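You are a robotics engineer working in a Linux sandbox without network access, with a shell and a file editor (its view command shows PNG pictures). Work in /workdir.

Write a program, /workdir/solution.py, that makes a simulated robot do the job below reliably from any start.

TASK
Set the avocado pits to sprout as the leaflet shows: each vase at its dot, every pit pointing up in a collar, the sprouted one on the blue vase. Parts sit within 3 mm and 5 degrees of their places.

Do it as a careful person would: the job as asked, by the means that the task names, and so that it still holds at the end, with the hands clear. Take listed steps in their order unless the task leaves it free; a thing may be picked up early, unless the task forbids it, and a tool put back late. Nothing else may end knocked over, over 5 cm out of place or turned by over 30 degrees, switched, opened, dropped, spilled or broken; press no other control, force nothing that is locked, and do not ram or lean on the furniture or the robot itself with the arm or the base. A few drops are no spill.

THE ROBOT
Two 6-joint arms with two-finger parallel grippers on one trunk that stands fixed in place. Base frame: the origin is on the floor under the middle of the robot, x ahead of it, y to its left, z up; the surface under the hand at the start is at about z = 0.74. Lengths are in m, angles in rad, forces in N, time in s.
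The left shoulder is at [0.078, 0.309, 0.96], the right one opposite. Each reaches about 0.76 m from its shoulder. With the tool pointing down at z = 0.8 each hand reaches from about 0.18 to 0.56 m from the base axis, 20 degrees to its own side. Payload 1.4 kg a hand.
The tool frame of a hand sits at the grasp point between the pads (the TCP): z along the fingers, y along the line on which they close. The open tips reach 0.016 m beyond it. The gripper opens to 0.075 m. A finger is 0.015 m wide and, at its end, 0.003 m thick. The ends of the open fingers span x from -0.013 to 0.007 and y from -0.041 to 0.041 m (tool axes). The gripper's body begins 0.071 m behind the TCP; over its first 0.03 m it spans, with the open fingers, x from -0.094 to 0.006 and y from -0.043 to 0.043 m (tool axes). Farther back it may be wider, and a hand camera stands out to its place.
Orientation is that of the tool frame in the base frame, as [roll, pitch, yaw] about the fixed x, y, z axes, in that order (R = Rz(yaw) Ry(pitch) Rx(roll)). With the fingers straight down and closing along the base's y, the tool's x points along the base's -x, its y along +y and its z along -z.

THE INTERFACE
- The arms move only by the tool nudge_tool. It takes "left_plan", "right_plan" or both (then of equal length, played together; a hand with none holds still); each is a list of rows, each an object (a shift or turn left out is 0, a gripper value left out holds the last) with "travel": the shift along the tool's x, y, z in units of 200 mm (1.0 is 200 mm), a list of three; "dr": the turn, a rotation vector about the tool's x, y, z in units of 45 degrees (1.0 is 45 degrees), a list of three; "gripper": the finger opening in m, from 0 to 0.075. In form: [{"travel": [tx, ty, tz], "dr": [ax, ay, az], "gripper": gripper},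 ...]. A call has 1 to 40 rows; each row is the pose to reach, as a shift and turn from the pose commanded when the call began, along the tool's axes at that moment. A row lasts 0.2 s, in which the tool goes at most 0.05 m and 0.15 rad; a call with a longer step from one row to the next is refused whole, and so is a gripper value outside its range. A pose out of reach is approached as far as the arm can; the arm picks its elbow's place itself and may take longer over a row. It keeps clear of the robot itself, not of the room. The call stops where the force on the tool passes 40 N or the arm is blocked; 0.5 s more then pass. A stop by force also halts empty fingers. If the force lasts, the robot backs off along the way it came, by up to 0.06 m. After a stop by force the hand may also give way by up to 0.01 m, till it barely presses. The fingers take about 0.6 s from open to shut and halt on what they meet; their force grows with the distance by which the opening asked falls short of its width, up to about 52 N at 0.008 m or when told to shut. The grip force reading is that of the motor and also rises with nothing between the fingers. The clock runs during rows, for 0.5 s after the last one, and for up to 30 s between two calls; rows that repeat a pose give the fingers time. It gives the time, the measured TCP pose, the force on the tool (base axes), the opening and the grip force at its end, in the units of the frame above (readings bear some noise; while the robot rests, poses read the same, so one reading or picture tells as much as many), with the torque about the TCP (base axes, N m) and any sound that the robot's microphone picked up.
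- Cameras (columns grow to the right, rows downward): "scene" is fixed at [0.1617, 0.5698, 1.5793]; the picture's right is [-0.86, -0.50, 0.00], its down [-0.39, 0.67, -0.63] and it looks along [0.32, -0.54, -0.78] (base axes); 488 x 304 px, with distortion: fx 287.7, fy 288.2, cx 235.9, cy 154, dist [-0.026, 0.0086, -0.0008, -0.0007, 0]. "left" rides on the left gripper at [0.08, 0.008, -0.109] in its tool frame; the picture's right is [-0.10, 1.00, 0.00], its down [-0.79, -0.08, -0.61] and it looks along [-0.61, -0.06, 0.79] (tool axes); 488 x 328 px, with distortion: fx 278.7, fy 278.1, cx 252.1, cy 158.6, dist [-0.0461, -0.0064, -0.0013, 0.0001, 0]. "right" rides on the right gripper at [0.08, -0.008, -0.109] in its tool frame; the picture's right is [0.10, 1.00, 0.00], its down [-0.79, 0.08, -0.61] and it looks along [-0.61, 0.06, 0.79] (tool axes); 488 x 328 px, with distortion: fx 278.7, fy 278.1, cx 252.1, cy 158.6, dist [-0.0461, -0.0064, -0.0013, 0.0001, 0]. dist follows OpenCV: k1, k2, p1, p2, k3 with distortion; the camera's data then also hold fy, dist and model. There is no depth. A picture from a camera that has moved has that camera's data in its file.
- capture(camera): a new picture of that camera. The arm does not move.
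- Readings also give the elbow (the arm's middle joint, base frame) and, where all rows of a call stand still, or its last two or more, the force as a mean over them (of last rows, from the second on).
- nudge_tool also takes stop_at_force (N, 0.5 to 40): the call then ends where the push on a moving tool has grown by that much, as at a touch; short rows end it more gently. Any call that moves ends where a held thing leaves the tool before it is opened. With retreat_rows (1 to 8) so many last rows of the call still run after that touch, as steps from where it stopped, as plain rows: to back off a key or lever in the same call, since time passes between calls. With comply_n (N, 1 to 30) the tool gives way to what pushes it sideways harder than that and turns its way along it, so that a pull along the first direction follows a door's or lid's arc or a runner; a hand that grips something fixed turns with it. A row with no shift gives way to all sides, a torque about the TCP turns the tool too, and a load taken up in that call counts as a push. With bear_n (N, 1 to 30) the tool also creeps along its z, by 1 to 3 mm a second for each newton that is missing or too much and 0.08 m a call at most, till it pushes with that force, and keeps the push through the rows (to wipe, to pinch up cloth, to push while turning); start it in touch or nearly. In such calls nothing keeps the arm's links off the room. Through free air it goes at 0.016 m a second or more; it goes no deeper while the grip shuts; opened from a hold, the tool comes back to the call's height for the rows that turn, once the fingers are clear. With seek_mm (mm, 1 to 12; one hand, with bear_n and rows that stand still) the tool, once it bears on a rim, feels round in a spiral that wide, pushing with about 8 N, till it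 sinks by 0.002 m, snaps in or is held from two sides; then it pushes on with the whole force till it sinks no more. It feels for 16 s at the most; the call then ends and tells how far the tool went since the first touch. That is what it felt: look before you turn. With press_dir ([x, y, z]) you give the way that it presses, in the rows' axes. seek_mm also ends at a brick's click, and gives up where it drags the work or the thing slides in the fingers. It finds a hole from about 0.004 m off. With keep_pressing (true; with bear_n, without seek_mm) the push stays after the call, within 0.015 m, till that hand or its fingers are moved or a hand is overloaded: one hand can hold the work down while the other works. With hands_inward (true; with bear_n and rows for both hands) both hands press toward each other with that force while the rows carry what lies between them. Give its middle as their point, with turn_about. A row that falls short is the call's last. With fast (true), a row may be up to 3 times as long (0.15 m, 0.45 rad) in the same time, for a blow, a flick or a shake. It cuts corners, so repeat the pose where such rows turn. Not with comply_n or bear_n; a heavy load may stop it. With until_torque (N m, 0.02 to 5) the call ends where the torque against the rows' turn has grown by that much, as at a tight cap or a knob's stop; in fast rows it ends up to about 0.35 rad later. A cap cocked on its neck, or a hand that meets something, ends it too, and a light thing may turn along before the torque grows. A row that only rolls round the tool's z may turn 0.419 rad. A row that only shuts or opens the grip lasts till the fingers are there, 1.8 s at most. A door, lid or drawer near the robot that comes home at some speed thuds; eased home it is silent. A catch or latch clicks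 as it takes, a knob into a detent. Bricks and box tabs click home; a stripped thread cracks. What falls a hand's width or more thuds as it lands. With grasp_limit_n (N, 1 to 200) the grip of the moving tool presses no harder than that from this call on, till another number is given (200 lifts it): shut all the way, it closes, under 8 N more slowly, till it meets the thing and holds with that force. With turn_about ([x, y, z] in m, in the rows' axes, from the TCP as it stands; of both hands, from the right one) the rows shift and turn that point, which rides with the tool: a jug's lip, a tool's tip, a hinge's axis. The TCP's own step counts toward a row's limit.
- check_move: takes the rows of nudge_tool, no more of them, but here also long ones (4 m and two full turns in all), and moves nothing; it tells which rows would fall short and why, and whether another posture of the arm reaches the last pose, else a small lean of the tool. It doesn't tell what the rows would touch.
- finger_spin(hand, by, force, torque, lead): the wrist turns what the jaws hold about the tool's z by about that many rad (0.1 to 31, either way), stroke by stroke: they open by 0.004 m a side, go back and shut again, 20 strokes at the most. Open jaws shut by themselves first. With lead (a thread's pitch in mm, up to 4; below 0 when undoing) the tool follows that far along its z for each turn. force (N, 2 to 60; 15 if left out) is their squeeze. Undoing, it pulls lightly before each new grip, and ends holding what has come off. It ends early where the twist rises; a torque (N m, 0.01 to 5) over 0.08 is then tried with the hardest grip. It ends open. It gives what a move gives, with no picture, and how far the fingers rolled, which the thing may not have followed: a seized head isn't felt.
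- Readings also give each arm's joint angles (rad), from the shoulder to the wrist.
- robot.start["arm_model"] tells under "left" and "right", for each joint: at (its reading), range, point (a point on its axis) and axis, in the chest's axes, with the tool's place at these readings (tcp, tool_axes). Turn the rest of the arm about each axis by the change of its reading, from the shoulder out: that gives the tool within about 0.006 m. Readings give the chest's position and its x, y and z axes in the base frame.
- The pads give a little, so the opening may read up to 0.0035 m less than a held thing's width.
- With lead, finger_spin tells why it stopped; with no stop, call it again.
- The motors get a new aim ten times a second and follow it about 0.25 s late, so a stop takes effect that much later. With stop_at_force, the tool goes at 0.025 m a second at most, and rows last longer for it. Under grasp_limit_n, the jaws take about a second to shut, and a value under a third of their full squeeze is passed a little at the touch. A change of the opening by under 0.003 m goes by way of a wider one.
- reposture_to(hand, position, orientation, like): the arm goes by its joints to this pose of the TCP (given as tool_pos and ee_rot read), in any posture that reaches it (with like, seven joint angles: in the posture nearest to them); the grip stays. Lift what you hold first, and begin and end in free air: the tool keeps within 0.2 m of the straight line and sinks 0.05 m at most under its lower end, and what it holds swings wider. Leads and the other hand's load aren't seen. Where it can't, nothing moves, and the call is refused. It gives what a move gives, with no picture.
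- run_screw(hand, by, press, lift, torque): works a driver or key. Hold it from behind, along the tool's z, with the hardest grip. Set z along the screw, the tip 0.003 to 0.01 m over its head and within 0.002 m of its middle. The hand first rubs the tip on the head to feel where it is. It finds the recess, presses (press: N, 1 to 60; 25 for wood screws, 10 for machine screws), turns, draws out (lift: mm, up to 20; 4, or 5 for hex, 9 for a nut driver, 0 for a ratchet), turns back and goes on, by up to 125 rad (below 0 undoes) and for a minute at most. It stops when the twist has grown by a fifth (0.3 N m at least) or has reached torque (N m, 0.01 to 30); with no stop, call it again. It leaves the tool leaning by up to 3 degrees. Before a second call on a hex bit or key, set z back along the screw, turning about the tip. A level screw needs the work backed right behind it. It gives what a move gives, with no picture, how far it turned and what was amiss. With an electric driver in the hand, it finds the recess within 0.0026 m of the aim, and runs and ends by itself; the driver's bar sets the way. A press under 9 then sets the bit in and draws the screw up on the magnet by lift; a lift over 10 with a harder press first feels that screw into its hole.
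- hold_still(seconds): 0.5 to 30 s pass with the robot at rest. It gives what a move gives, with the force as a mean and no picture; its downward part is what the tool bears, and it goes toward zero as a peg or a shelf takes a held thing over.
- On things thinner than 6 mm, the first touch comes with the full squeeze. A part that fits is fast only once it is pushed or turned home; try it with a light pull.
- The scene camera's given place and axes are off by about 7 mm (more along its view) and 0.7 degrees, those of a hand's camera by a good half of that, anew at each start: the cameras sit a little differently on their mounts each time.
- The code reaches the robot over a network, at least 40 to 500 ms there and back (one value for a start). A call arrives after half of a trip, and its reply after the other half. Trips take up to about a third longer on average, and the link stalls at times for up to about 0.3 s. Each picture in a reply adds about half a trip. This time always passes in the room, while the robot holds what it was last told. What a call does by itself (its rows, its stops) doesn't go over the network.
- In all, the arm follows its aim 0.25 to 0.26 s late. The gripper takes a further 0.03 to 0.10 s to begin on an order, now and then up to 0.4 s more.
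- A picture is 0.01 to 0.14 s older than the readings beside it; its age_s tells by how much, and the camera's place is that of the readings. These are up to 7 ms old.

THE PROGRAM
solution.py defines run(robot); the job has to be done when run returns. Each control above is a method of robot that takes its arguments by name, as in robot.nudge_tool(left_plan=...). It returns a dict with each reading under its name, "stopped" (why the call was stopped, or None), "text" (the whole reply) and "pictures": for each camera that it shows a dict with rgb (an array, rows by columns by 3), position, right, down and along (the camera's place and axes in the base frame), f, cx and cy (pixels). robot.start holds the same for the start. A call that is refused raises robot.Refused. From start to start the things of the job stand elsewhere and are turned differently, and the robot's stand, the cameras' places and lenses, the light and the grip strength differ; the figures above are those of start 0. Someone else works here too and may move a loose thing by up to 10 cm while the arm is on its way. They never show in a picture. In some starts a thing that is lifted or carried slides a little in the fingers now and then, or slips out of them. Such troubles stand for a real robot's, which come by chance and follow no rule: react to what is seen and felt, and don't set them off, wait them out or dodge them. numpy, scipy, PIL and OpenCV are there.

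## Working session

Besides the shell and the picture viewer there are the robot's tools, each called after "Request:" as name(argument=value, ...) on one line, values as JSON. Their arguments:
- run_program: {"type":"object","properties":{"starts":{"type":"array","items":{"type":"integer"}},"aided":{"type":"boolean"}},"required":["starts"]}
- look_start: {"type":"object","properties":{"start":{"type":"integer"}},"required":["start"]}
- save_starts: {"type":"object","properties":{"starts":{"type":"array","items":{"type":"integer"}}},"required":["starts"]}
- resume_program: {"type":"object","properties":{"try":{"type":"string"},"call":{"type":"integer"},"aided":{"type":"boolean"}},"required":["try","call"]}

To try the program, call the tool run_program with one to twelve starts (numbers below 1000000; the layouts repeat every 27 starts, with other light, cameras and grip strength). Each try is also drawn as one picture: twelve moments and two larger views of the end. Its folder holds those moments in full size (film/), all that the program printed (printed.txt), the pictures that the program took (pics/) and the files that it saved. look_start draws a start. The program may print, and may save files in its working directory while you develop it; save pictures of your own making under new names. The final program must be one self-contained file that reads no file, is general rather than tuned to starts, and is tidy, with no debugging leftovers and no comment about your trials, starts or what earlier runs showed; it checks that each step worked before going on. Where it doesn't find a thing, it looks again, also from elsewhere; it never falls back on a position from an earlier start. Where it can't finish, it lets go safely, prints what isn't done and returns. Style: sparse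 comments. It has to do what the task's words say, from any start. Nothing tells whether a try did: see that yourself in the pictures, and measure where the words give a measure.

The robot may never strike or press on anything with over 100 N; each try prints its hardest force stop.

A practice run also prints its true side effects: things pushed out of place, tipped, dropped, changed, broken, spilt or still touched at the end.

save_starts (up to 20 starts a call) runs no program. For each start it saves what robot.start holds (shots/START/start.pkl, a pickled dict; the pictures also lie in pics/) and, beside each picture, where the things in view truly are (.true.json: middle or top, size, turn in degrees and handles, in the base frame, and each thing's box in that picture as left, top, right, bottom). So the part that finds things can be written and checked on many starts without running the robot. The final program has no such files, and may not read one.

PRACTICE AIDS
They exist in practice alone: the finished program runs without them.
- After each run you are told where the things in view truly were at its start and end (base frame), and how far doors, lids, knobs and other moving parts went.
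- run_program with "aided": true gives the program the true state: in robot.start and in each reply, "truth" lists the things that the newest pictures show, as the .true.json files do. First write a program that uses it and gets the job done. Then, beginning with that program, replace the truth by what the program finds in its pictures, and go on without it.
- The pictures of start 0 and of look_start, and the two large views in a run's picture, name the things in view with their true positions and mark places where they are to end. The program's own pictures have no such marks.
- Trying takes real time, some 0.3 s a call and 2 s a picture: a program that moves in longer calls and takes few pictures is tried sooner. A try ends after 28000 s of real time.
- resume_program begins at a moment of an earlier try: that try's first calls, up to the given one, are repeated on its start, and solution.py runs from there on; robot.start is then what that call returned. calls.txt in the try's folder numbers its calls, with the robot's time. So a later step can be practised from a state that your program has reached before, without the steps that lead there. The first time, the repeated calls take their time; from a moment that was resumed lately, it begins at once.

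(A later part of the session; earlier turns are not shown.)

```bash
cd /workdir; cat src/kin.py src/arm.py src/plan.py
```

```text
from functools import partial
import numpy as np
from scipy.spatial.transform import Rotation

HANDS = ('left', 'right')
SIDE = {'left': 1.0, 'right': -1.0}
UP = np.array([0.0, 0.0, 1.0])
WRIST_TO_TCP = np.array([0.044, 0.0, 0.1663])
UPPER, FORE, FORE_BEND, LINK = 0.264, np.hypot(0.06, 0.245), np.arctan2(0.06, 0.245), 0.074
Q_LOW = np.array([-2.5, -1.5, FORE_BEND, -1.536, -1.536, -2.059])
Q_HIGH = np.array([2.5, 2.05, 3.05, 1.536, 1.536, 2.059])


def unit(v):
    v = np.asarray(v, float)
    return v / (np.linalg.norm(v, axis=-1, keepdims=True) + 1e-12)


def rot(v):
    return Rotation.from_rotvec(np.asarray(v, float)).as_matrix()


def rotvec(R):
    return Rotation.from_matrix(R).as_rotvec()


def pose(R, p):
    T = np.zeros(np.broadcast_shapes(np.shape(R)[:-2], np.shape(p)[:-1]) + (4, 4))
    T[..., :3, :3], T[..., :3, 3], T[..., 3, 3] = R, p, 1
    return T


def inv(T):
    return pose(T[:3, :3].T, -T[:3, :3].T @ T[:3, 3])


def apply(T, pts):
    return np.asarray(pts, float) @ T[:3, :3].T + T[:3, 3]


def shifted(T, d):
    return pose(T[..., :3, :3], T[..., :3, 3] + d)


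def turn_about(k, a):
    i, j = (k + 1) % 3, (k + 2) % 3
    R = np.zeros(np.shape(a) + (3, 3))
    R[..., k, k], R[..., i, i], R[..., j, j], R[..., j, i], R[..., i, j] = 1, np.cos(a), np.cos(a), np.sin(a), -np.sin(a)
    return R


rx, ry, rz = [partial(turn_about, k) for k in range(3)]


def angle(a, b):
    return np.arctan2(np.linalg.norm(np.cross(a, b), axis=-1), np.sum(np.multiply(a, b), -1))


def between(A, B, n):
    """n poses on the straight way from A to B, ending at B."""
    t = np.arange(1, n + 1)[:, None] / n
    return pose(A[:3, :3] @ rot(t * rotvec(A[:3, :3].T @ B[:3, :3])), A[:3, 3] + t * (B[:3, 3] - A[:3, 3]))


def gap(A, B):
    """The shift and the turn from one pose to another."""
    return np.linalg.norm(B[:3, 3] - A[:3, 3]), np.linalg.norm(rotvec(A[:3, :3].T @ B[:3, :3]))


def arm_base(hand):
    return np.array([0.06, 0.3 * SIDE[hand], 0.96])


def joints_of(hand, read):
    """The six joint angles in a convention that is the same for both arms."""
    s = -SIDE[hand]
    return np.array([s * read[0], read[1], read[3], read[4], s * (read[5] - np.pi / 2), s * read[6]])


def chain(hand, q):
    """Joint points, joint axes and the tool pose; q may be a stack of postures."""
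    q0, q1, q2, q3, q4, q5 = np.moveaxis(q, -1, 0)
    R0 = rz(q0)
    base = arm_base(hand) + 0 * R0[..., 0]
    shoulder = base + 0.02 * R0[..., 0]
    elbow = shoulder + R0 @ ry(q1) @ [0, 0, UPPER]
    knuckle = elbow + R0 @ ry(q1 + q2) @ [-0.06, 0, 0.245]
    R4 = R0 @ ry(q1 + q2 + q3)
    wrist = knuckle + R4[..., 2] * LINK
    R = R4 @ rx(q4) @ rz(q5)
    points = np.stack([base, shoulder, elbow, knuckle, wrist, wrist], -2)
    axes = np.stack([R0[..., 2], R0[..., 1], R0[..., 1], R0[..., 1], R4[..., 0], R[..., 2]], -2)
    return points, axes, pose(R, wrist + R @ WRIST_TO_TCP)


def fk(hand, q):
    return chain(hand, q)[2]


def postures(hand, T):
    """Elbow-up joint angles for a stack of tool poses, and how far each lies inside the joints' ranges."""
    R = T[..., :3, :3]
    x, y, z = np.moveaxis(T[..., :3, 3] - R @ WRIST_TO_TCP - arm_base(hand), -1, 0)
    q0 = np.arctan2(y, x)
    M = rz(-q0) @ R
    q4 = -np.arcsin(np.clip(M[..., 1, 2], -1, 1))
    pitch = np.arctan2(M[..., 0, 2], M[..., 2, 2]) % (2 * np.pi)
    q5 = np.arctan2(M[..., 1, 0], M[..., 1, 1])
    r, z = np.hypot(x, y) - 0.02 - LINK * np.sin(pitch), z - LINK * np.cos(pitch)
    c = np.clip((r * r + z * z - UPPER ** 2 - FORE ** 2) / (2 * UPPER * FORE), -1, 1)
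    bend = np.arccos(c)
    q1 = np.arctan2(r, z) - np.arctan2(FORE * np.sin(bend), UPPER + FORE * c)
    q2 = bend + FORE_BEND
    q = np.stack([q0, q1, q2, pitch - q1 - q2, q4, q5], -1)
    return q, np.minimum(q - Q_LOW, Q_HIGH - q)


def ik(hand, T):
    q, room = postures(hand, T)
    return q if room.min() > 1e-6 else None


def tool_axes(heading, lean, roll=0.0):
    """Tool orientation that leans from straight down toward a heading, then rolls about the fingers."""
    return rz(heading) @ ry(np.pi - lean) @ rz(roll)
from calib import *


class Arm:
    """One arm, moved in terms of where its tool really is."""

    trace, shots = [], []  #dbg

    def __init__(self, robot, hand):
        self.robot, self.hand = robot, hand
        self.errors, self.mount, self.slate = ERROR_MEAN.copy(), nominal_mount(hand), None
        self.q, self.swing, self.stopped = joints_of(hand, robot.start[hand + '_joint angles']), 0.0, None
        self.note(robot.start)
        self.aim = self.read

    def note(self, reply):
        hand, waist = self.hand, self.q[0]
        self.q = joints_of(hand, reply[hand + '_joint angles'])
        self.read = pose(Rotation.from_euler('xyz', reply[hand + '_ee_rot']).as_matrix(), reply[hand + '_tool_pos'])
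        exact = ik(hand, self.read)
        if exact is not None and np.abs(exact - self.q).max() < 0.002:
            self.q = (self.q + exact) / 2
        self.swing = np.clip(self.swing + (self.q[0] - waist) / max(-self.errors[PLAY], 1e-4), -1, 1)
        self.width = reply[hand + '_width']
        self.force = np.array(reply.get(hand + '_mean force', reply[hand + '_contact_force']))

    @property
    def tool(self):
        return true_tool(self.hand, self.errors, self.q, self.swing)

    def joints_for(self, T):
        """The joint readings at which the tool really is at T."""
        q = postures(self.hand, T)[0]
        turn = q[0] - postures(self.hand, self.tool)[0][0]
        swing = np.sign(turn) if abs(turn) > 0.0006 else self.swing
        for _ in range(3):
            q = postures(self.hand, fk(self.hand, q) @ inv(true_tool(self.hand, self.errors, q, swing)) @ T)[0]
        return np.clip(q, Q_LOW, Q_HIGH)

    def send(self, aims, opening=None, **options):
        """Plays a list of commanded poses; False if the robot stopped on the way."""
        for first in range(0, len(aims), 40):
            rows = []
            for T in aims[first:first + 40]:
                D = inv(self.aim) @ T
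                rows.append({'travel': (D[:3, 3] / 0.2).tolist(), 'dr': (rotvec(D[:3, :3]) / (np.pi / 4)).tolist()})
                if opening is not None:
                    rows[-1]['gripper'] = float(opening)
            reply = self.robot.nudge_tool(**{self.hand + '_plan': rows}, **options)
            self.note(reply)
            self.stopped = reply['stopped'] or ('fell short' if 'out of reach' in reply['text'] else None)
            self.trace.append((self.hand, postures(self.hand, T)[0], self.q, len(rows), bool(self.stopped), options))  #dbg
            self.aim = self.read if self.stopped else T
            if self.stopped: print('    STOP', self.stopped[:130], self.force, self.width, reply['text'][-400:] * ('short' in self.stopped))  #dbg
            if self.stopped:
                return False
        return True

    def travel(self, poses, opening=None):
        """Goes through tool poses, by the joints."""
        way = [postures(self.hand, self.aim)[0], *map(self.joints_for, poses)]
        aims = []
        for a, b in zip(way[:-1], way[1:]):
            shift, turn = gap(fk(self.hand, a), fk(self.hand, b))
            n = int(max(np.abs(b - a).max() / 0.08, shift / 0.025, turn / 0.08)) + 2
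            while True:
                part = fk(self.hand, a + (b - a) * (1 - np.cos(np.linspace(0, np.pi, n + 1)))[:, None] / 2)
                if np.all(np.array([gap(A, B) for A, B in zip(part[:-1], part[1:])]) < [0.045, 0.14]):
                    break
                n += 2
            aims += list(part[1:])
        return self.send(aims + aims[-1:], opening)

    def glide(self, aim, step=0.008, **options):
        """Goes straight to a commanded pose."""
        shift, turn = gap(self.aim, aim)
        return self.send([*between(self.aim, aim, int(max(shift / step, turn / 0.05)) + 1), aim], **options)

    def move(self, T, **options):
        """Takes the tool straight to T, allowing for the way that it now trails its command."""
        return self.glide(self.aim @ inv(fk(self.hand, self.q)) @ fk(self.hand, self.joints_for(T)), **options)

    def settle(self, T, within, **options):
        """Moves to T, and again while the joints' friction leaves the tool short of it."""
        for _ in range(4):
            if gap(self.tool, T)[0] < within and gap(self.tool, T)[1] < 0.008:
                break
            if not self.move(T, **options):
                return False
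        return True

    def lower(self, T, stage):
        """Lowers the tool to T in stages, righting its course at each, till it rests; gives the height that is left."""
        stalls, above = 0, self.tool[2, 3] - T[2, 3]
        while above > 0.0004 and stalls < 2:
            step, before = min(stage, above), above
            free = self.move(shifted(T, (above - step) * UP), stop_at_force=12)
            above = self.tool[2, 3] - T[2, 3]
            stalls += 2 * (not free) + (before - above < 0.35 * step)
            print('      lower', (self.tool - T)[:3, 3] * 1e3, self.force, 'lag %.1f' % ((self.read - self.aim)[2, 3] * 1e3))  #dbg
        return above

    def grip(self, opening, **options):
        return self.send([self.aim] * 3, opening, **options)

    def look(self):
        return self.view(self.robot.capture(camera=self.hand)['pictures'][self.hand])

    def view(self, pic):
        view = View(pic, self.tool @ self.mount)
        view.pic, view.hand, view.q, view.swing, view.width = pic, self.hand, self.q, self.swing, self.width
        self.shots.append(dict(pic=pic, hand=self.hand, q=self.q, swing=self.swing, width=self.width, truth=self.robot.truth, n=len(self.trace), things=self.robot.things()))  #dbg
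        self.prepare(view)
        return view

    def prepare(self, view):
        view.hide(apply(inv(self.mount), gripper_skin(view.width)))
        if self.slate is not None:
            view.balance(self.slate)
from find import *

JOINT_MARGIN = np.array([0.1, 0.1, 0.3, 0.1, 0.1, 0.1])
SAFE_HEIGHT = TABLE_Z + 0.15


def lattice(xs, ys, zs):
    return np.stack(np.meshgrid(xs, ys, zs), -1).reshape(-1, 3)


def finger_points():
    P = []
    for z in (0.016, 0.01, 0.003, -0.005, -0.013, -0.022, -0.033, -0.044, -0.055):
        back, thick = np.interp(z, FINGER_Z, FINGER_BACK), np.interp(z, FINGER_Z, FINGER_THICK)
        P.append(lattice(np.linspace(back, FINGER_FRONT, int((FINGER_FRONT - back) / 0.02) + 2), [0, thick], [z]))
    return np.vstack(P)


FINGER = finger_points()
PALM = np.vstack([lattice(np.linspace(-0.105, 0.006, 8), np.linspace(-0.05, 0.05, 7), [-0.055]),
                  lattice([-0.105, 0.006], np.linspace(-0.05, 0.05, 6), [-0.072, -0.09]),
                  lattice(np.linspace(-0.085, -0.015, 4), [-0.05, 0.05], [-0.072, -0.09])])
BULK = np.array([(-0.044, 0, -0.1, 0.033), (-0.044, 0, -0.13, 0.033), (-0.044, 0, -0.166, 0.04), (0, 0, -0.118, 0.012),
                 (0.02, 0, -0.118, 0.012), (0.04, 0, -0.118, 0.012), (0.06, 0.004, -0.118, 0.012), (0.085, 0.008, -0.118, 0.016)])


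def clearance(hand, q, T, width, solids, held=None):
    """How far the arm, in each of a stack of postures with their tool poses, stays from the solids (0.06 at most)."""
    finger = FINGER + [0, width / 2, 0]
    fine = np.vstack([finger, finger * [1, -1, 1], PALM] + ([apply(held.T, held.shape.skin)] if held else []))
    points = np.vstack([fine, BULK[:, :3] * [1, SIDE[hand], 1]])
    joints = chain(hand, q)[0]
    links = joints[:, 3:4] + np.array([0, 0.25, 0.5])[:, None] * (joints[:, 2:3] - joints[:, 3:4])
    P = np.concatenate([points @ T[:, :3, :3].transpose(0, 2, 1) + T[:, None, :3, 3], links], 1)
    radius = np.concatenate([np.zeros(len(fine)), BULK[:, 3], [0.04, 0.035, 0.035]])
    room = np.minimum(P[..., 2] - radius - TABLE_Z, 0.06)
    low, high = P.min(1) - 0.1, P.max(1) + 0.1
    for solid in solids:
        reach = np.abs(solid.T[:3, :3]) @ solid.size / 2 if isinstance(solid, Box) else solid.bound
        rows = np.flatnonzero(np.all((solid.centre + reach > low) & (solid.centre - reach < high), 1))
        i, j = np.nonzero(np.all(np.abs(P[rows] - solid.centre) < (reach + 0.06) + radius[:, None], 2))
        room[rows[i], j] = np.minimum(room[rows[i], j], solid.distance(P[rows[i], j]) - radius[j])
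    return room


def reachable(hand, T, share=1.0):
    q, room = postures(hand, T)
    return q, np.all(room > share * JOINT_MARGIN, -1)


def strain(q):
    """How awkward postures are: near a joint's end, stretched out, or with the wrist turned far."""
    room = np.minimum(q - Q_LOW, Q_HIGH - q) - JOINT_MARGIN
    return np.sum(ramp(room, 0.3, 0.0) ** 2 + ramp(room, 0.0, -0.05), -1) + 0.25 * q[..., 4] ** 2 + 0.15 * q[..., 5] ** 2


def way_is_free(hand, way, width, solids, held, room):
    """Whether the arm keeps this room along the way; at either end and straight over it, the room that it has there."""
    def has_room(q):
        T = fk(hand, q)
        have, need = clearance(hand, q, T, width, solids, held), np.full((len(q), 1), room)
        for end in (0, -1):
            close = np.linalg.norm(T[:, :2, :] - T[end, :2, :], axis=1) @ [0.1, 0, 0.1, 1] < 0.02
            need = np.where(close[:, None], np.minimum(need, have[end] - 0.002), need)
        return np.all(have > need)

    q = np.vstack([np.linspace(a, b, int(way_length(hand, [a, b]) / 0.012) + 2) for a, b in zip(way[:-1], way[1:])])
    return has_room(np.vstack([q[::4], q[-1]])) and has_room(q)


def way_length(hand, way):
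    steps = np.diff(fk(hand, np.array(way))[:, :3, 3], axis=0)
    return np.linalg.norm(steps, axis=1).sum() + 0.05 * np.abs(np.diff(way, axis=0)).sum()


def route(hand, start, goal, width, solids, held=None):
    """Tool poses on a free way to the goal, or None. A load is carried low; an empty hand keeps above the parts."""
    def lifted(T):
        q, ok = reachable(hand, shifted(T, np.array([0, 0.03, 0.06, 0.09, 0.12, 0.16, 0.22])[:, None] * UP), 0.5)
        return [q[0], *q[1:][ok[1:]]]

    def cost(way):
        P = fk(hand, way[1:-1])[:, :3, 3]
        skimming = np.maximum(SAFE_HEIGHT - P[:, 2], 0).sum() * ramp(np.linalg.norm(P[-1] - P[0]), 0.03, 0.1)
        return way_length(hand, way) + (0 if held else 3 * skimming)

    def direct():
        return [np.array([ups[0], up, down, downs[0]]) for up in ups for down in downs]

    def detours():
        high = pose(tool_axes(RNG.uniform(-0.8, 0.8, 150), RNG.uniform(0, 1, 150)),
                    RNG.uniform([0.28, -0.3, 0.92], [0.55, 0.4, 1.12], (150, 3)))
        q, ok = reachable(hand, high)
        return [np.array([ups[0], RNG.choice(ups), via, RNG.choice(downs), downs[0]]) for via in q[ok]]

    ups, downs = lifted(start), lifted(goal)
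    for room, ways in [(0.028, direct), (0.018, direct), (0.02, detours), (0.01, direct), (0.01, detours), (0.004, direct)]:
        for way in sorted(ways(), key=cost):
            if way_is_free(hand, way, width, solids, held, room):
                print('    route', room, len(way)) if room < 0.02 or len(way) > 4 else 0  #dbg
                return [fk(hand, b) for a, b in zip(way[:-1], way[1:]) if np.abs(b - a).max() > 1e-6]
    return None


def vantage(hand, target, wish, width, solids, screens=()):
    """A free tool pose from which the hand's camera sees a point, near the wished azimuth, elevation, distance, roll."""
    spread = np.linspace(0, 1.5, 500)[:, None] * RNG.standard_normal((500, 4))
    azimuth, elevation, distance, roll = (np.asarray(wish) + spread * [0.5, 0.3, 0.05, 0.5]).T
    sight = rz(azimuth) @ ry(elevation) @ [1.0, 0, 0]
    R = rot(sight * roll[:, None]) @ tool_axes(azimuth, np.pi / 2 - elevation - 0.42)
    eye = target - sight * distance[:, None]
    T = pose(R, eye - R @ nominal_mount(hand)[:3, 3])
    q, ok = reachable(hand, T)
    ok &= (distance > 0.15) & (elevation > 0.1)
    ok[ok] = clearance(hand, q[ok], T[ok], width, solids).min(1) > 0.025
    around = target + 0.02 * np.vstack([np.eye(3), -np.eye(3)[:2]])
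    for k in np.argsort(np.sum(spread ** 2, 1) + 0.3 * strain(q)):
        if ok[k] and in_sight(around, eye[k], screens).all():
            return T[k]
    return None


class Grip:
    """How a kind of part is held: at which heights over its foot (the best first), by which point of the pads, how hard."""

    def __init__(self, heights, pad, opening, release, force):
        self.heights, self.pad, self.opening, self.release, self.force = heights, np.array(pad), opening, release, force


def grip_for(shape):
    if shape.kind == 'vase':
        return Grip([shape.height - 0.032, 0.018, 0.009], [0.002, 0, 0.008], 0.062, 0.058, 35)
    if shape.kind == 'collar':
        return Grip([0.021], [0.003, 0, 0.009], 0.072, 0.066, 20)
    return Grip([0.0195], [0.005, 0, 0.013], 0.056, 0.046, 15)


LEANS = np.radians(np.arange(-150, 151, 5.0))
HEADINGS = np.radians(np.arange(0, 360, 10.0))
LIFT = 0.045


def grasp_costs(hand, T, width, solids, margin=1.0):
    """What speaks against each of a stack of tool poses at a part; infinite where it is out of reach or too tight."""
    q, ok = reachable(hand, T, margin)
    ok &= (T[:, 2, 2] < -0.15 * margin) & (np.abs(T[:, 2, 1]) < 0.8)
    ok &= reachable(hand, shifted(T, margin * LIFT * UP), 0.9 * margin)[1]
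    k, costs = np.flatnonzero(ok), np.full(len(T), np.inf)
    if len(k):
        room = clearance(hand, q[k], T[k], width, solids)
        tips, rest = room[:, :2 * len(FINGER)].min(1), room[:, 2 * len(FINGER):].min(1)
        squeeze = 2 * ramp(tips, 0.006, 0.002) + 3 * ramp(rest, 0.022, 0.006) ** 2 + 8 * ramp(rest, 0.006, 0.001)
        costs[k] = np.where((tips > 0.0015) & (rest > 0.001), strain(q[k]) + squeeze + 3 * T[k, 2, 1] ** 2, np.inf)
    return costs


def holds(body, solids, placing=False, fine=False):
    """The best way for each hand to hold a body at each height and lean, as {(hand, height, lean): (cost, tool pose)}."""
    grip, found = grip_for(body.shape), {}
    heading, lean = np.meshgrid(HEADINGS, LEANS)
    if fine:
        heading, lean = np.concatenate([(heading + a, lean + b) for a in (0, 0.087) for b in (-0.03, 0, 0.03)], axis=2)
    for rank, height in enumerate(grip.heights):
        T = body.T @ pose(tool_axes(heading, lean), height * UP) @ pose(np.eye(3), -grip.pad)
        for hand in HANDS:
            costs = grasp_costs(hand, T.reshape(-1, 4, 4), grip.release if placing else grip.opening, [body, *solids])
            costs = costs.reshape(lean.shape) + 1.5 * placing * (lean - 0.7) ** 2 + rank * (1 + 3 * (body.tilt < 0.5))
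            found.update({(hand, height, i): (costs[i, j], T[i, j]) for i, j in enumerate(costs.argmin(1))
                          if costs[i, j] < np.inf})
    return found


def set_down(hand, held, goal, solids):
    """The cost and the pose of the best way to put a held body at a goal."""
    T = goal.T @ pose(rz(np.radians(np.arange(0, 360, 3.0))), np.zeros(3)) @ inv(held.T)
    costs = grasp_costs(hand, T, grip_for(held.shape).release, solids, 0.6)
    return costs.min(), T[costs.argmin()]


def aligned(held, goal, like):
    """The tool pose nearest to another that puts a held body at a goal."""
    M = goal.T[:3, :3].T @ like[:3, :3] @ held.T[:3, :3]
    return goal.T @ pose(rz(np.arctan2(M[1, 0] - M[0, 1], M[0, 0] + M[1, 1])), np.zeros(3)) @ inv(held.T)


def stand_off(hand, T, width, solids):
    """A pose to look from, with a free straight way from there to T."""
    tightest = min(clearance(hand, postures(hand, T[None])[0], T[None], width, solids).min(), 0.005) - 0.001
    for back, up in [(0.06, 0.015), (0.045, 0.03), (0.03, 0.045), (0.015, 0.06), (0.0, 0.075), (0.0, LIFT)]:
        away = shifted(T, up * UP - back * T[:3, 2])
        way = between(T, away, 12)
        q, ok = reachable(hand, way, 0.5)
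        if ok.all() and clearance(hand, q, way, width, solids).min() > tightest:
            break
    return away


class Carry:
    """One pick and place: the height at which the part is held, the tool's pose at the pick, and where the part lands."""

    def __init__(self, hand, height, pick, landing, cost):
        self.hand, self.height, self.pick, self.landing, self.cost = hand, height, pick, landing, cost


def best_carry(here, there, landing):
    keys = [key for key in here if key in there]
    if not keys:
        return None
    key = min(keys, key=lambda key: here[key][0] + there[key][0])
    return Carry(*key[:2], here[key][1], landing, here[key][0] + there[key][0])


def plan_carry(body, goal, solids, stopovers):
    """The first carry of the cheapest chain that takes a body to its goal, by way of stopovers if need be."""
    here, there = holds(body, solids, fine=body.tilt > 0.3), holds(goal, solids, placing=True)
    direct = best_carry(here, there, goal)
    if (direct and direct.cost < 5) or not here or not there:
        return direct
    stops = [(stop, holds(stop, solids)) for stop in stopovers()]
    onward = [getattr(best_carry(options, there, goal), 'cost', np.inf) for _, options in stops]
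    once = [(options, cost) for (_, options), cost in zip(stops, onward) if cost < np.inf]
    best, lowest = direct, direct.cost if direct else np.inf
    for (stop, options), rest in zip(stops, onward):
        first = best_carry(here, options, stop)
        if first:
            twice = [cost + 4 + getattr(best_carry(options, last, None), 'cost', np.inf) for last, cost in once]
            total = first.cost + 4 + min([rest, *twice])
            if total < lowest:
                best, lowest = first, total
    return best


def plan_removal(body, solids, stopovers):
    here = holds(body, solids, fine=body.tilt > 0.3)
    carries = [best_carry(here, holds(stop, solids), stop) for stop in stopovers] if here else []
    return min(filter(None, carries), key=lambda carry: carry.cost, default=None)
```

```bash
cd /workdir; cat src/scene.py src/watch.py
```

```text
from plan import *

VASES = ('orange', 'green', 'blue')
# How high a part's foot sits over the foot of what carries it.
ON_STAND, COLLAR_SINK, PIT_IN_COLLAR = 0.0065, 0.0100, 0.011
# The merits at which a fit counts as a likely, and as a sure, find.
LIKELY = {'vase': 0.35, 'collar': 0.42, 'pit': 0.55}
SURE = {'vase': 0.6, 'collar': 0.66, 'pit': 0.72}
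TRUNK = [Box(pose(np.eye(3), centre), size) for centre, size in [
    ([0, 0, 0.43], [0.345, 0.54, 0.865]), ([-0.1, 0, 0.6], [0.22, 0.8, 1.2]),
    ([0.06, 0.3, 0.5], [0.15, 0.15, 1.02]), ([0.06, -0.3, 0.5], [0.15, 0.15, 1.02])]]


class Part:
    """body is None while the part's place is unknown. sound tells if it sits well at its seat; None until checked."""

    def __init__(self, name):
        self.name, self.shape = name, SHAPES[name]
        self.body, self.last_place, self.merit, self.sound = None, None, 0.0, None

    def lose(self):
        self.last_place = self.body.centre if self.body else self.last_place
        self.body, self.sound = None, None


class Scene:
    """What is known of the table: the fixtures, and each part's body where it was last seen."""

    def __init__(self, board):
        self.board, self.block, self.leaflet, self.stands = board, None, None, []
        self.parts = [Part(name) for name in (*VASES, 'collar', 'collar', 'collar', 'pit', 'pit', 'sprout')]
        self.order = 1

    def things(self, *without):
        bodies = [part.body for part in self.parts if part not in without]
        return [thing for thing in (self.board, self.block, self.leaflet, *self.stands, *bodies)
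                if thing and thing not in without]

    def zone(self, low, high):
        """A box by its bounds from the board's middle: to the left, toward the robot, and over the table."""
        low, high = np.array(low), np.array(high)
        return Box(self.board.T @ pose(np.eye(3), (low + high) / 2 - BOARD_SIZE[2] / 2 * UP), high - low)

    def obstacles(self, *without):
        """The things, and the surroundings that are not surveyed and so are given a wide berth."""
        beyond = [self.zone((0.56, -0.6, 0), (1.2, 0.3, 0.08)), self.zone((0.7, -0.6, 0), (1.2, 0.3, 0.3)),
                  self.zone((-0.9, -0.6, 0), (-0.57, 0.4, 0.8)), *TRUNK]
        if self.leaflet is None:
            beyond += [self.zone((-0.6, -0.6, 0), (0.6, -0.17, 0.28)), self.zone((-0.6, -0.2, 0), (0.6, 0.27, 0.13))]
        return self.things(*without) + beyond

    def surroundings(self, *without):
        """The obstacles at a grasp. The fingertips may come closer to a seated collar than to anything else."""
        snug = [part.body for part in self.parts if part.sound and part.name == 'collar']
        return [solid.moved(pose(np.eye(3), -0.003 * UP)) if solid in snug else solid for solid in self.obstacles(*without)]

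    def unknown(self):
        """The space that a lost part may be in."""
        return self.zone((-0.6, -0.3, 0), (0.6, 0.3, 0.12))

    def ground(self, P):
        """The points of the table, board or block straight under some points."""
        P = np.array(P, float)
        P[..., 2] = TABLE_Z
        for slab, top in ((self.board, BOARD_Z), (self.block, BLOCK_Z)):
            P[..., 2] = np.where(np.all(np.abs(slab.local(P)[..., :2]) < slab.size[:2] / 2, -1), top, P[..., 2])
        return P

    def levelled(self, body):
        """The body stood upright, or a vase laid flat, on what seems to carry it; None if it does not rest so."""
        shape, levels = body.shape, self.ground(body.centre + 0.012 * circle(6)[0])[:, 2]
        if shape.kind == 'vase' and abs(body.axis[2]) < 0.06:
            axis = unit(body.axis * [1, 1, 0])
        elif body.tilt < (0.17 if shape.kind == 'vase' else 0.1):
            axis, levels = UP, [BOARD_Z + ON_STAND] if shape.kind == 'pit' else [*levels, BLOCK_Z - SOCKET_DEPTH]
        else:
            return None
        rest = min((resting(shape, axis, body.centre[:2], z) for z in levels), key=lambda b: abs(b.centre - body.centre)[2])
        return rest if abs(rest.centre - body.centre)[2] < 0.006 else None

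    def upheld(self, body, others):
        """Whether a body touches things all round its middle, as it must to stay where it is."""
        P = apply(body.T, body.shape.skin)
        gaps = np.min([P[:, 2] - TABLE_Z, *[thing.distance(P) for thing in others]], 0)
        touches = P[gaps < (0.011 if body.shape.kind == 'pit' else 0.005)] - body.centre
        return len(touches) > 0 and (touches @ circle(12)[0].T).max(0).min() > -0.008

    def refit(self, body, views, sd, others):
        fit = judge(fit_solid(body, views, sd, others), views, others)
        fit.merit *= 1.0 if self.upheld(fit.solid, others) else 0.5
        return fit

    def identify(self, shape, place, views, others):
        """The best fit of a shape near a point on the ground, in any attitude."""
        def polish(fit):
            nearest = best_views(fit.solid, views, others, 4)
            return self.refit(fit.solid, nearest, [0.08] * 3 + [0.002] * 3, others) if nearest else fit

        levels = set(self.ground(place + 0.015 * circle(6)[0])[:, 2] + ON_STAND * (shape.kind == 'pit'))
        guesses = [resting(shape, UP, place[:2], z) for z in levels]
        chosen = best_views(guesses[0], views, others, 3)
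        if not chosen:
            return None
        fits = [polish(self.refit(guess, chosen, [0.04] * 3 + [0.007, 0.007, 0.004], others)) for guess in guesses]
        if max(fit.merit for fit in fits) < SURE[shape.kind]:
            tipped = [self.refit(resting(shape, axis, place[:2], place[2]), chosen, [0.18] * 3 + [0.008, 0.008, 0.004], others)
                      for axis in attitudes(shape)]
            fits += map(polish, sorted(tipped, key=lambda fit: -fit.support * (fit.fill > 0.1))[:4])
        return max(fits, key=lambda fit: fit.merit)

    def search_grid(self):
        return self.ground(apply(self.board.T, ground_grid((-0.57, 0.53), (-0.34, 0.36), 0.005, 0)))

    def least_seen(self, views, tried):
        """The point most worth a look for the lost parts."""
        P = self.search_grid()[::6, ::6].reshape(-1, 3) + 0.015 * UP
        P = P[np.min([solid.distance(P) for solid in self.things() + TRUNK], 0) > 0.01]
        P = P[~self.leaflet.crossed(np.array([0.2, self.leaflet.centre[1], 1.2]), P)]
        places = [part.last_place for part in self.lost() if part.last_place is not None]
        worth = 0.05 + sum(np.exp(-np.sum((P - place)[:, :2] ** 2, 1) / 0.12 ** 2) for place in places) * np.ones(len(P))
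        for view in views:
            eye = view.C[:3, 3]
            worth[view.shows(P, 20) & (np.linalg.norm(P - eye, axis=1) < 0.55) & in_sight(P, eye, self.things())] *= 0.3
        for place in tried:
            worth[np.linalg.norm(P - place, axis=1) < 0.07] *= 0.3
        return P[np.argmax(np.exp(-np.sum((P[:, None] - P) ** 2, 2) / 0.06 ** 2) @ worth)]

    def stopovers(self, part, clear_of=None):
        """Poses at free, flat spots where a part may be put down to be taken anew."""
        shape = part.shape
        P = self.ground(apply(self.board.T, ground_grid((-0.45, 0.46), (-0.08, 0.23), 0.02, 0)).reshape(-1, 3))
        ring = self.ground(P[:, None] + (shape.height / 2 + 0.015) * circle(12)[0])
        flat = np.all(ring[..., 2] == P[:, None, 2], 1) & (P[:, 2] < BLOCK_Z)
        room = np.min([thing.distance(P + 0.025 * UP) for thing in self.things(part, self.board)], 0)
        reach = np.min([np.linalg.norm((P - arm_base(hand))[:, :2], axis=1) for hand in HANDS], 0)
        worth = np.minimum(room, 0.13) - 0.5 * np.abs(reach - 0.38) - 0.1 * np.linalg.norm(P - part.body.centre, axis=1)
        free, spots = flat & (room > shape.height / 2 + 0.025), []
        if clear_of is not None:
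            free &= np.linalg.norm(P - clear_of, axis=1) > 0.12
        while len(spots) < 3 and free.any():
            spots.append(P[np.argmax(np.where(free, worth, -np.inf))])
            free &= np.linalg.norm(P - spots[-1], axis=1) > 0.09
        axes = [rz(a) @ ry(np.pi / 2) @ UP for a in HEADINGS[::3]]
        axes = {'vase': [UP, *axes], 'collar': [UP], 'pit': axes * int(part.body.tilt > 0.7)}[shape.kind]
        stands = [Body(shape, shifted(stand.T, ON_STAND * UP)) for stand in self.stands if shape.kind == 'pit']
        return ([body for body in stands if not self.clashes(body, part)] +
                [resting(shape, axis, spot[:2], spot[2]) for spot in spots for axis in axes])

    def clashes(self, body, *without):
        P = apply(body.T, body.shape.skin)
        return P[:, 2].min() < TABLE_Z - 0.005 or any(thing.distance(P).min() < -0.006 for thing in self.things(*without))

    def lost(self):
        return [part for part in self.parts if part.body is None]

    def find_parts(self, views, ghosts=()):
        """Looks in some views for every lost part, passing over the places of known look-alikes."""
        grid = self.search_grid()
        for name in (*VASES, 'collar', 'pit'):
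            lost = [part for part in self.lost() if part.shape.tint == name]
            if not lost:
                continue
            found = []
            for place in colour_peaks(SHAPES[name], views, grid, self.leaflet, 8):
                others = self.things() + [fit.solid for fit in found if fit.merit > SURE[SHAPES[name].kind]]
                if min(thing.distance(place + 0.022 * UP) for thing in others) < 0.008:
                    continue
                fit = self.identify(SHAPES[name], place, views, others)
                print('   ?', name, place, fit and (round(fit.support, 2), round(fit.fill, 2), round(fit.merit, 2), round(np.degrees(fit.solid.tilt)), self.clashes(fit.solid)))  #dbg
                if fit and fit.merit > LIKELY[fit.solid.shape.kind] and not self.clashes(fit.solid):
                    if all(np.linalg.norm(fit.solid.centre - ghost) > 0.03 for ghost in ghosts):
                        found.append(fit)
                if sum(fit.merit > SURE[fit.solid.shape.kind] for fit in found) >= len(lost):
                    break
            for fit in sorted(found, key=lambda fit: -fit.merit):
                leafy = name == 'pit' and leafiness(fit.solid, views) > 0.25
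                if name == 'pit': print('   leaf', leafiness(fit.solid, views))  #dbg
                part = next((part for part in lost if part.body is None and (part.name == 'sprout') == leafy), None)
                if part and not self.clashes(fit.solid):
                    part.body, part.merit = Body(part.shape, (self.levelled(fit.solid) or fit.solid).T), fit.merit

    def note_stands(self):
        for part in self.parts:
            body = part.body
            if body and body.shape.kind == 'pit' and body.tilt < 0.3 and abs(body.foot[2] - BOARD_Z - ON_STAND) < 0.005:
                spot = np.append(body.foot[:2], BOARD_Z)
                if all(np.linalg.norm(stand.foot - spot) > 0.03 for stand in self.stands):
                    self.stands.append(Body(STAND, pose(np.eye(3), spot)))

    def dots(self, views):
        """For each dot's place in sight on the block's near face, how much it has that dot's colour."""
        scores, span = [], np.arange(-4, 5, 2) / 1000
        for k, name in zip((1, 0, -1), VASES):
            P = apply(self.block.T, lattice(k * SOCKET_PITCH + span, [BLOCK_SIZE[1] / 2 + 0.001], span))
            seen = [view.sample(view.colour(name), view.project(P)).mean() for view in views
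                    if unit(view.C[:3, 3] - P[12]) @ self.block.T[:3, 1] > 0.3 and view.shows(P).all() and
                    in_sight(P, view.C[:3, 3], self.things(self.block), 0.003).all()]
            scores += [np.median(seen)] if seen else []
        return scores

    def seat(self, name, level, under=None):
        """Where the vase of that name (level 0), its collar (1) or its pit (2) belongs, given what is under it."""
        if level == 0:
            return pose(np.eye(3), (under or self.block).socket(self.order * (1 - VASES.index(name))))
        under = under or self.seated(name, level - 1).body
        return pose(np.eye(3), under.foot + under.axis * (under.shape.height - COLLAR_SINK if level == 1 else PIT_IN_COLLAR))

    def candidates(self, name, level):
        wanted = (name, 'collar', 'sprout' if name == 'blue' else 'pit')[level]
        return [part for part in self.parts if part.name == wanted]

    def seated(self, name, level):
        """The part that is at that seat, be it askew."""
        if level and not self.seated(name, level - 1):
            return None
        seat = self.seat(name, level)[:3, 3]
        return next((part for part in self.candidates(name, level) if part.body and
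                     np.linalg.norm(part.body.centre - seat - part.shape.height / 2 * UP) < 0.025), None)

    def next_carry(self, name, level):
        """The part to take next and its carry: toward that seat, or else out of the way of what belongs there."""
        there, goal = self.seated(name, level), Body(self.candidates(name, level)[0].shape, self.seat(name, level))
        parts = [there] if there else [part for part in self.candidates(name, level) if part.body and not part.sound]

        def toward_seat(*without):
            plans = [(part, plan_carry(part.body, goal, self.surroundings(part, *without), partial(self.stopovers, part)))
                     for part in parts if not self.clashes(goal, part, *without)]
            return min([plan for plan in plans if plan[1]], key=lambda plan: plan[1].cost, default=None)

        def nearness(other):
            return min(np.linalg.norm(other.body.centre - body.centre) for body in [goal, *[part.body for part in parts]])

        plan = toward_seat()
        if plan or not parts:
            return plan
        near = sorted([part for part in self.parts if part.body and not part.sound and part not in parts], key=nearness)[:3]
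        for group in [[other] for other in near] + [near]:
            for other in group if toward_seat(*group) else []:
                carry = plan_removal(other.body, self.surroundings(other), self.stopovers(other, clear_of=other.body.centre))
                if carry:
                    return other, carry
        return None

    def is_done(self, name, level):
        return bool(getattr(self.seated(name, level), 'sound', None))
from arm import *
from scene import *

NEARLY_SHUT = 0.004
# Where to look from the board's middle (left, toward the robot), then azimuth, elevation, distance and roll.
SURVEY = {
    'left': [(0.1, 0.14, -0.5, 1.2, 0.33, -0.6), (0.3, -0.05, -0.4, 0.6, 0.4, -0.3), (0.36, 0.03, 0.3, 0.95, 0.38, 0),
             (0.05, -0.03, 0, 0.45, 0.38, 0), (0, 0, -0.1, 0.85, 0.42, 0.6)],
    'right': [(-0.05, 0.14, 0.5, 1.2, 0.33, 0.6), (0.22, 0.05, 0.3, 0.65, 0.45, 0.3), (-0.05, -0.03, 0, 0.45, 0.38, 0),
              (-0.22, 0.03, -0.2, 0.8, 0.34, 0), (0, 0, 0.1, 0.85, 0.42, -0.6)],
}


class Trouble(Exception):
    pass


class Watch:
    """Moves the arms about and keeps the scene up to date with their cameras."""

    def __init__(self, robot):
        self.robot, self.scene, self.busy = robot, None, None
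        self.arms = {hand: Arm(robot, hand) for hand in HANDS}

    def park(self, hand):
        """Where a hand waits: to its own side, the right one short of the wall."""
        if hand == 'left':
            return pose(tool_axes(0.3, 0), [0.24, 0.45, 1.02])
        return pose(tool_axes(0, 0), [0.25, max(self.scene.board.centre[1] - 0.47, -0.42) if self.scene else -0.3, 1.02])

    def obstacles(self, hand):
        other = 'right' if hand == 'left' else 'left'
        return self.scene.obstacles() + [Box(shifted(self.park(other), 0.16 * UP), [0.26, 0.18, 0.38]),
                                         Box(pose(np.eye(3), arm_base(other) + [0.02, 0, 0.14]), [0.16, 0.16, 0.4])]

    def use(self, hand):
        """Gives an arm, with the other one out of its way."""
        if self.busy not in (None, hand):
            self.go(self.arms[self.busy], self.park(self.busy))
        self.busy = hand
        return self.arms[hand]

    def go(self, arm, T, opening=None, held=None, wary=False):
        """Takes a free way to T; a wary one also keeps above wherever a lost part might be."""
        width, solids = max(arm.width, opening or 0), self.obstacles(arm.hand)
        if wary:
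            self.rise(arm)
        way = route(arm.hand, arm.tool, T, width, solids + [self.scene.unknown()] * wary, held)
        if way is None or not arm.travel(way, opening):
            raise Trouble('the %s arm found no free way' % arm.hand)

    def rise(self, arm):
        for height in np.arange(TABLE_Z + 0.17 - arm.tool[2, 3], 0.01, -0.02):
            way = between(arm.tool, shifted(arm.tool, height * UP), 8)
            q, room = postures(arm.hand, way)
            if room.min() > 0.05 and clearance(arm.hand, q, way, arm.width, self.obstacles(arm.hand)).min() > 0.002:
                return arm.move(way[-1], step=0.015)
        return False

    def look_at(self, hand, target, azimuth, *wish, without=()):
        """A view of a point from about an azimuth to the arm's own direction; None where the hand cannot get one."""
        x, y, _ = target - arm_base(hand)
        wary = bool(self.scene.lost())
        solids = self.obstacles(hand) + [self.scene.unknown()] * wary
        T = vantage(hand, target, (np.arctan2(y, x) + azimuth, *wish), NEARLY_SHUT, solids, self.scene.things(*without))
        if T is None:
            return None
        arm = self.use(hand)
        self.go(arm, T, NEARLY_SHUT, wary=wary)
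        return arm.look()

    def looks(self, target, azimuths, elevation, distance, without=()):
        """A view of a point from each azimuth, by whichever hand is better placed."""
        views = []
        for azimuth in azimuths:
            hands = sorted(HANDS, key=lambda hand: np.linalg.norm(target - arm_base(hand)) - 0.1 * (hand == self.busy))
            tries = (self.look_at(hand, target, azimuth, elevation, distance, 0, without=without) for hand in hands)
            views.append(next(filter(None, tries), None))
        return list(filter(None, views))

    def sweep(self):
        """Views of the whole work area, by both hands."""
        hands, scene = sorted(HANDS, key=lambda hand: hand != self.busy), self.scene
        views = [self.look_at(hand, apply(scene.board.T, [left, near, 0.04]), *wish, without=[scene.block, *scene.parts])
                 for hand in hands for left, near, *wish in SURVEY[hand]]
        return list(filter(None, views))

    def survey(self):
        """Finds the board, calibrates the arms on it and on the block, and finds everything else."""
        opened, views = [], []
        for hand, arm in self.arms.items():
            arm.travel([self.park(hand)], OPEN)
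        for hand in ('right', 'left'):
            arm = self.arms[hand]
            arm.travel([pose(tool_axes(-0.25 * SIDE[hand], 0.35), [0.3, 0.03 + 0.17 * SIDE[hand], 1.08])])
            opened.append(arm.look())
            arm.grip(NEARLY_SHUT)
            views.append(arm.look())
            if hand == 'right':
                arm.travel([self.park(hand)])
        self.busy = 'left'
        self.scene = scene = Scene(self.calibrate(views, opened).board)
        self.arms['right'].travel([self.park('right')])
        views += self.sweep()
        calibration = self.calibrate(views, opened)
        calibration.add_block(block_places(views, 1)[0])
        supports = calibration.learn(views)
        print('calibration', supports)  #dbg
        if np.median(supports) < 0.6:
            raise Trouble('the block was not found')
        self.adopt(calibration, views)
        self.calibration, scene.board, scene.block = calibration, calibration.board, calibration.block
        scene.leaflet = find_leaflet(views[::2], scene.board, scene.things()).solid
        self.search(views, thorough=True)
        scene.note_stands()
        scene.order = self.read_dots(views)

    def read_dots(self, views):
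        """+1 if the block's dots face the robot, -1 if that face is blank and so the dots are on the far one."""
        face = apply(self.scene.block.T, [0, BLOCK_SIZE[1] / 2 + 0.025, 0.01])
        for azimuth in (0.0, 0.5, -0.5, 1.0):
            dots = self.scene.dots(views)
            print('dots', dots)  #dbg
            if len(dots) > 1 and not 0.05 < np.median(dots) < 0.2:
                return 1 if np.median(dots) > 0.12 else -1
            views = views + self.looks(face, [azimuth], 0.6, 0.26)
        raise Trouble('the dots could not be read')

    def calibrate(self, views, opened):
        for hand, arm in self.arms.items():
            arm.mount = find_mount(hand, [view for view in opened + views if view.hand == hand][:5])[0]
        for view in views:
            self.arms[view.hand].prepare(view)
        calibration = Calibration({hand: arm.mount for hand, arm in self.arms.items()}, board_places(views[:2], 1)[0])
        calibration.learn(views)
        self.adopt(calibration, views)
        return calibration

    def adopt(self, calibration, views):
        for hand, arm in self.arms.items():
            own = [view for view in views if view.hand == hand]
            arm.errors, arm.slate = calibration.errors(hand), slate_colour(own, calibration.board)
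            for view in own:
                view.balance(arm.slate)

    def search(self, views, thorough=False):
        """Looks for the lost parts: near where they last were, then wherever the views show least.

        Each find gets a closer look, unless it is a sure one from thorough views.
        """
        scene, ghosts, tried = self.scene, [], []
        for _ in range(12):
            lost = scene.lost()
            if views:
                scene.find_parts(views, ghosts)
            for part in lost:
                if part.body and not (thorough and part.merit > SURE[part.shape.kind]):
                    place = part.body.centre
                    ghosts += [] if self.confirm(part, views) else [place]
            if not scene.lost():
                return
            tried.append(scene.least_seen(views, tried))
            print('   search', [part.name for part in scene.lost()], tried[-1])  #dbg
            views += self.looks(tried[-1], [RNG.uniform(-0.6, 0.6)], 0.95, 0.36)

    def confirm(self, part, views):
        """Takes a close look at a part, adding to the views; False if it proves to be something else."""
        body, scene, others = part.body, self.scene, self.scene.things(part)
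        views += self.looks(body.centre, (-0.5, 0.5), 0.9, 0.26, [part])
        chosen = best_views(body, views, others, 3)
        fits = [scene.refit(body, chosen, [0.1] * 3 + [0.006] * 3, others)] if chosen else []
        if not fits or fits[0].merit < SURE[part.shape.kind]:
            fits.append(scene.identify(part.shape, scene.ground(body.centre), views, others))
        fit = max(filter(None, fits), key=lambda fit: fit.merit, default=None)
        print('   confirm', part.name, body.centre, round(part.merit, 2), [(round(f.support, 2), round(f.fill, 2), round(f.merit, 2), round(np.degrees(f.solid.tilt))) for f in fits if f])  #dbg
        fit and self.log('confirm', fit, chosen[:1])  #dbg
        if fit is None or fit.support < 0.5 or fit.merit < 0.3 or scene.clashes(fit.solid, part):
            part.body = None
            return False
        part.body = scene.levelled(fit.solid) or fit.solid
        return True

    def track(self, part, views, shift=0.004, level=True):
        """Measures a part anew near where it is thought to be; False if it is not there."""
        others, body = self.scene.things(part), part.body
        fits = [self.scene.refit(body, views, [0.08] * 3 + [shift] * 3, others)]
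        rest = level and self.scene.levelled(fits[0].solid if fits[0].support > 0.45 else body)
        if rest:
            lean = 0.02 if body.shape.kind == 'pit' else 0.004
            fits.append(self.scene.refit(rest, views, [lean, lean, 0.05, shift, shift, 0.001], others))
        fit = fits[-1] if fits[-1].support > fits[0].support - 0.12 else fits[0]
        print('    track', part.name, [(f.count, round(f.support, 2), round(f.fill, 2), round(float(np.degrees(f.solid.tilt)), 1)) for f in fits], (fit.solid.centre - body.centre) * 1e3)  #dbg
        self.log('track ' + part.name, fit, views)  #dbg
        if fit.support < (0.35 if fit.fill > 0.2 else 0.5):
            return False
        part.body = fit.solid
        return True

    def review(self, views):
        """Checks that the block and the parts are still where they were thought to be."""
        scene = self.scene
        others = scene.things(scene.block, scene.board)
        if fit_solid(scene.block, views, [0.001] * 6, others).support < 0.45:
            guesses = [scene.block, Block.at(block_places(views, 1)[0])]
            fits = [fit_solid(guess, views, [1e-4, 1e-4, 0.03, 0.005, 0.005, 1e-4], others) for guess in guesses]
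            scene.block = max(fits, key=lambda fit: fit.support).solid
            print('   block', [f.support for f in fits], scene.block.centre)  #dbg
        for part in scene.parts:
            known = part.body
            chosen = known and best_views(known, views, scene.things(part), 3)
            if chosen and not self.track(part, chosen, level=not part.sound):
                part.lose()
            elif part.sound:
                still = np.linalg.norm(part.body.centre - known.centre) < 0.004 and part.body.tilt < 0.09
                part.body, part.sound = known, still or None
        self.search(views)
```

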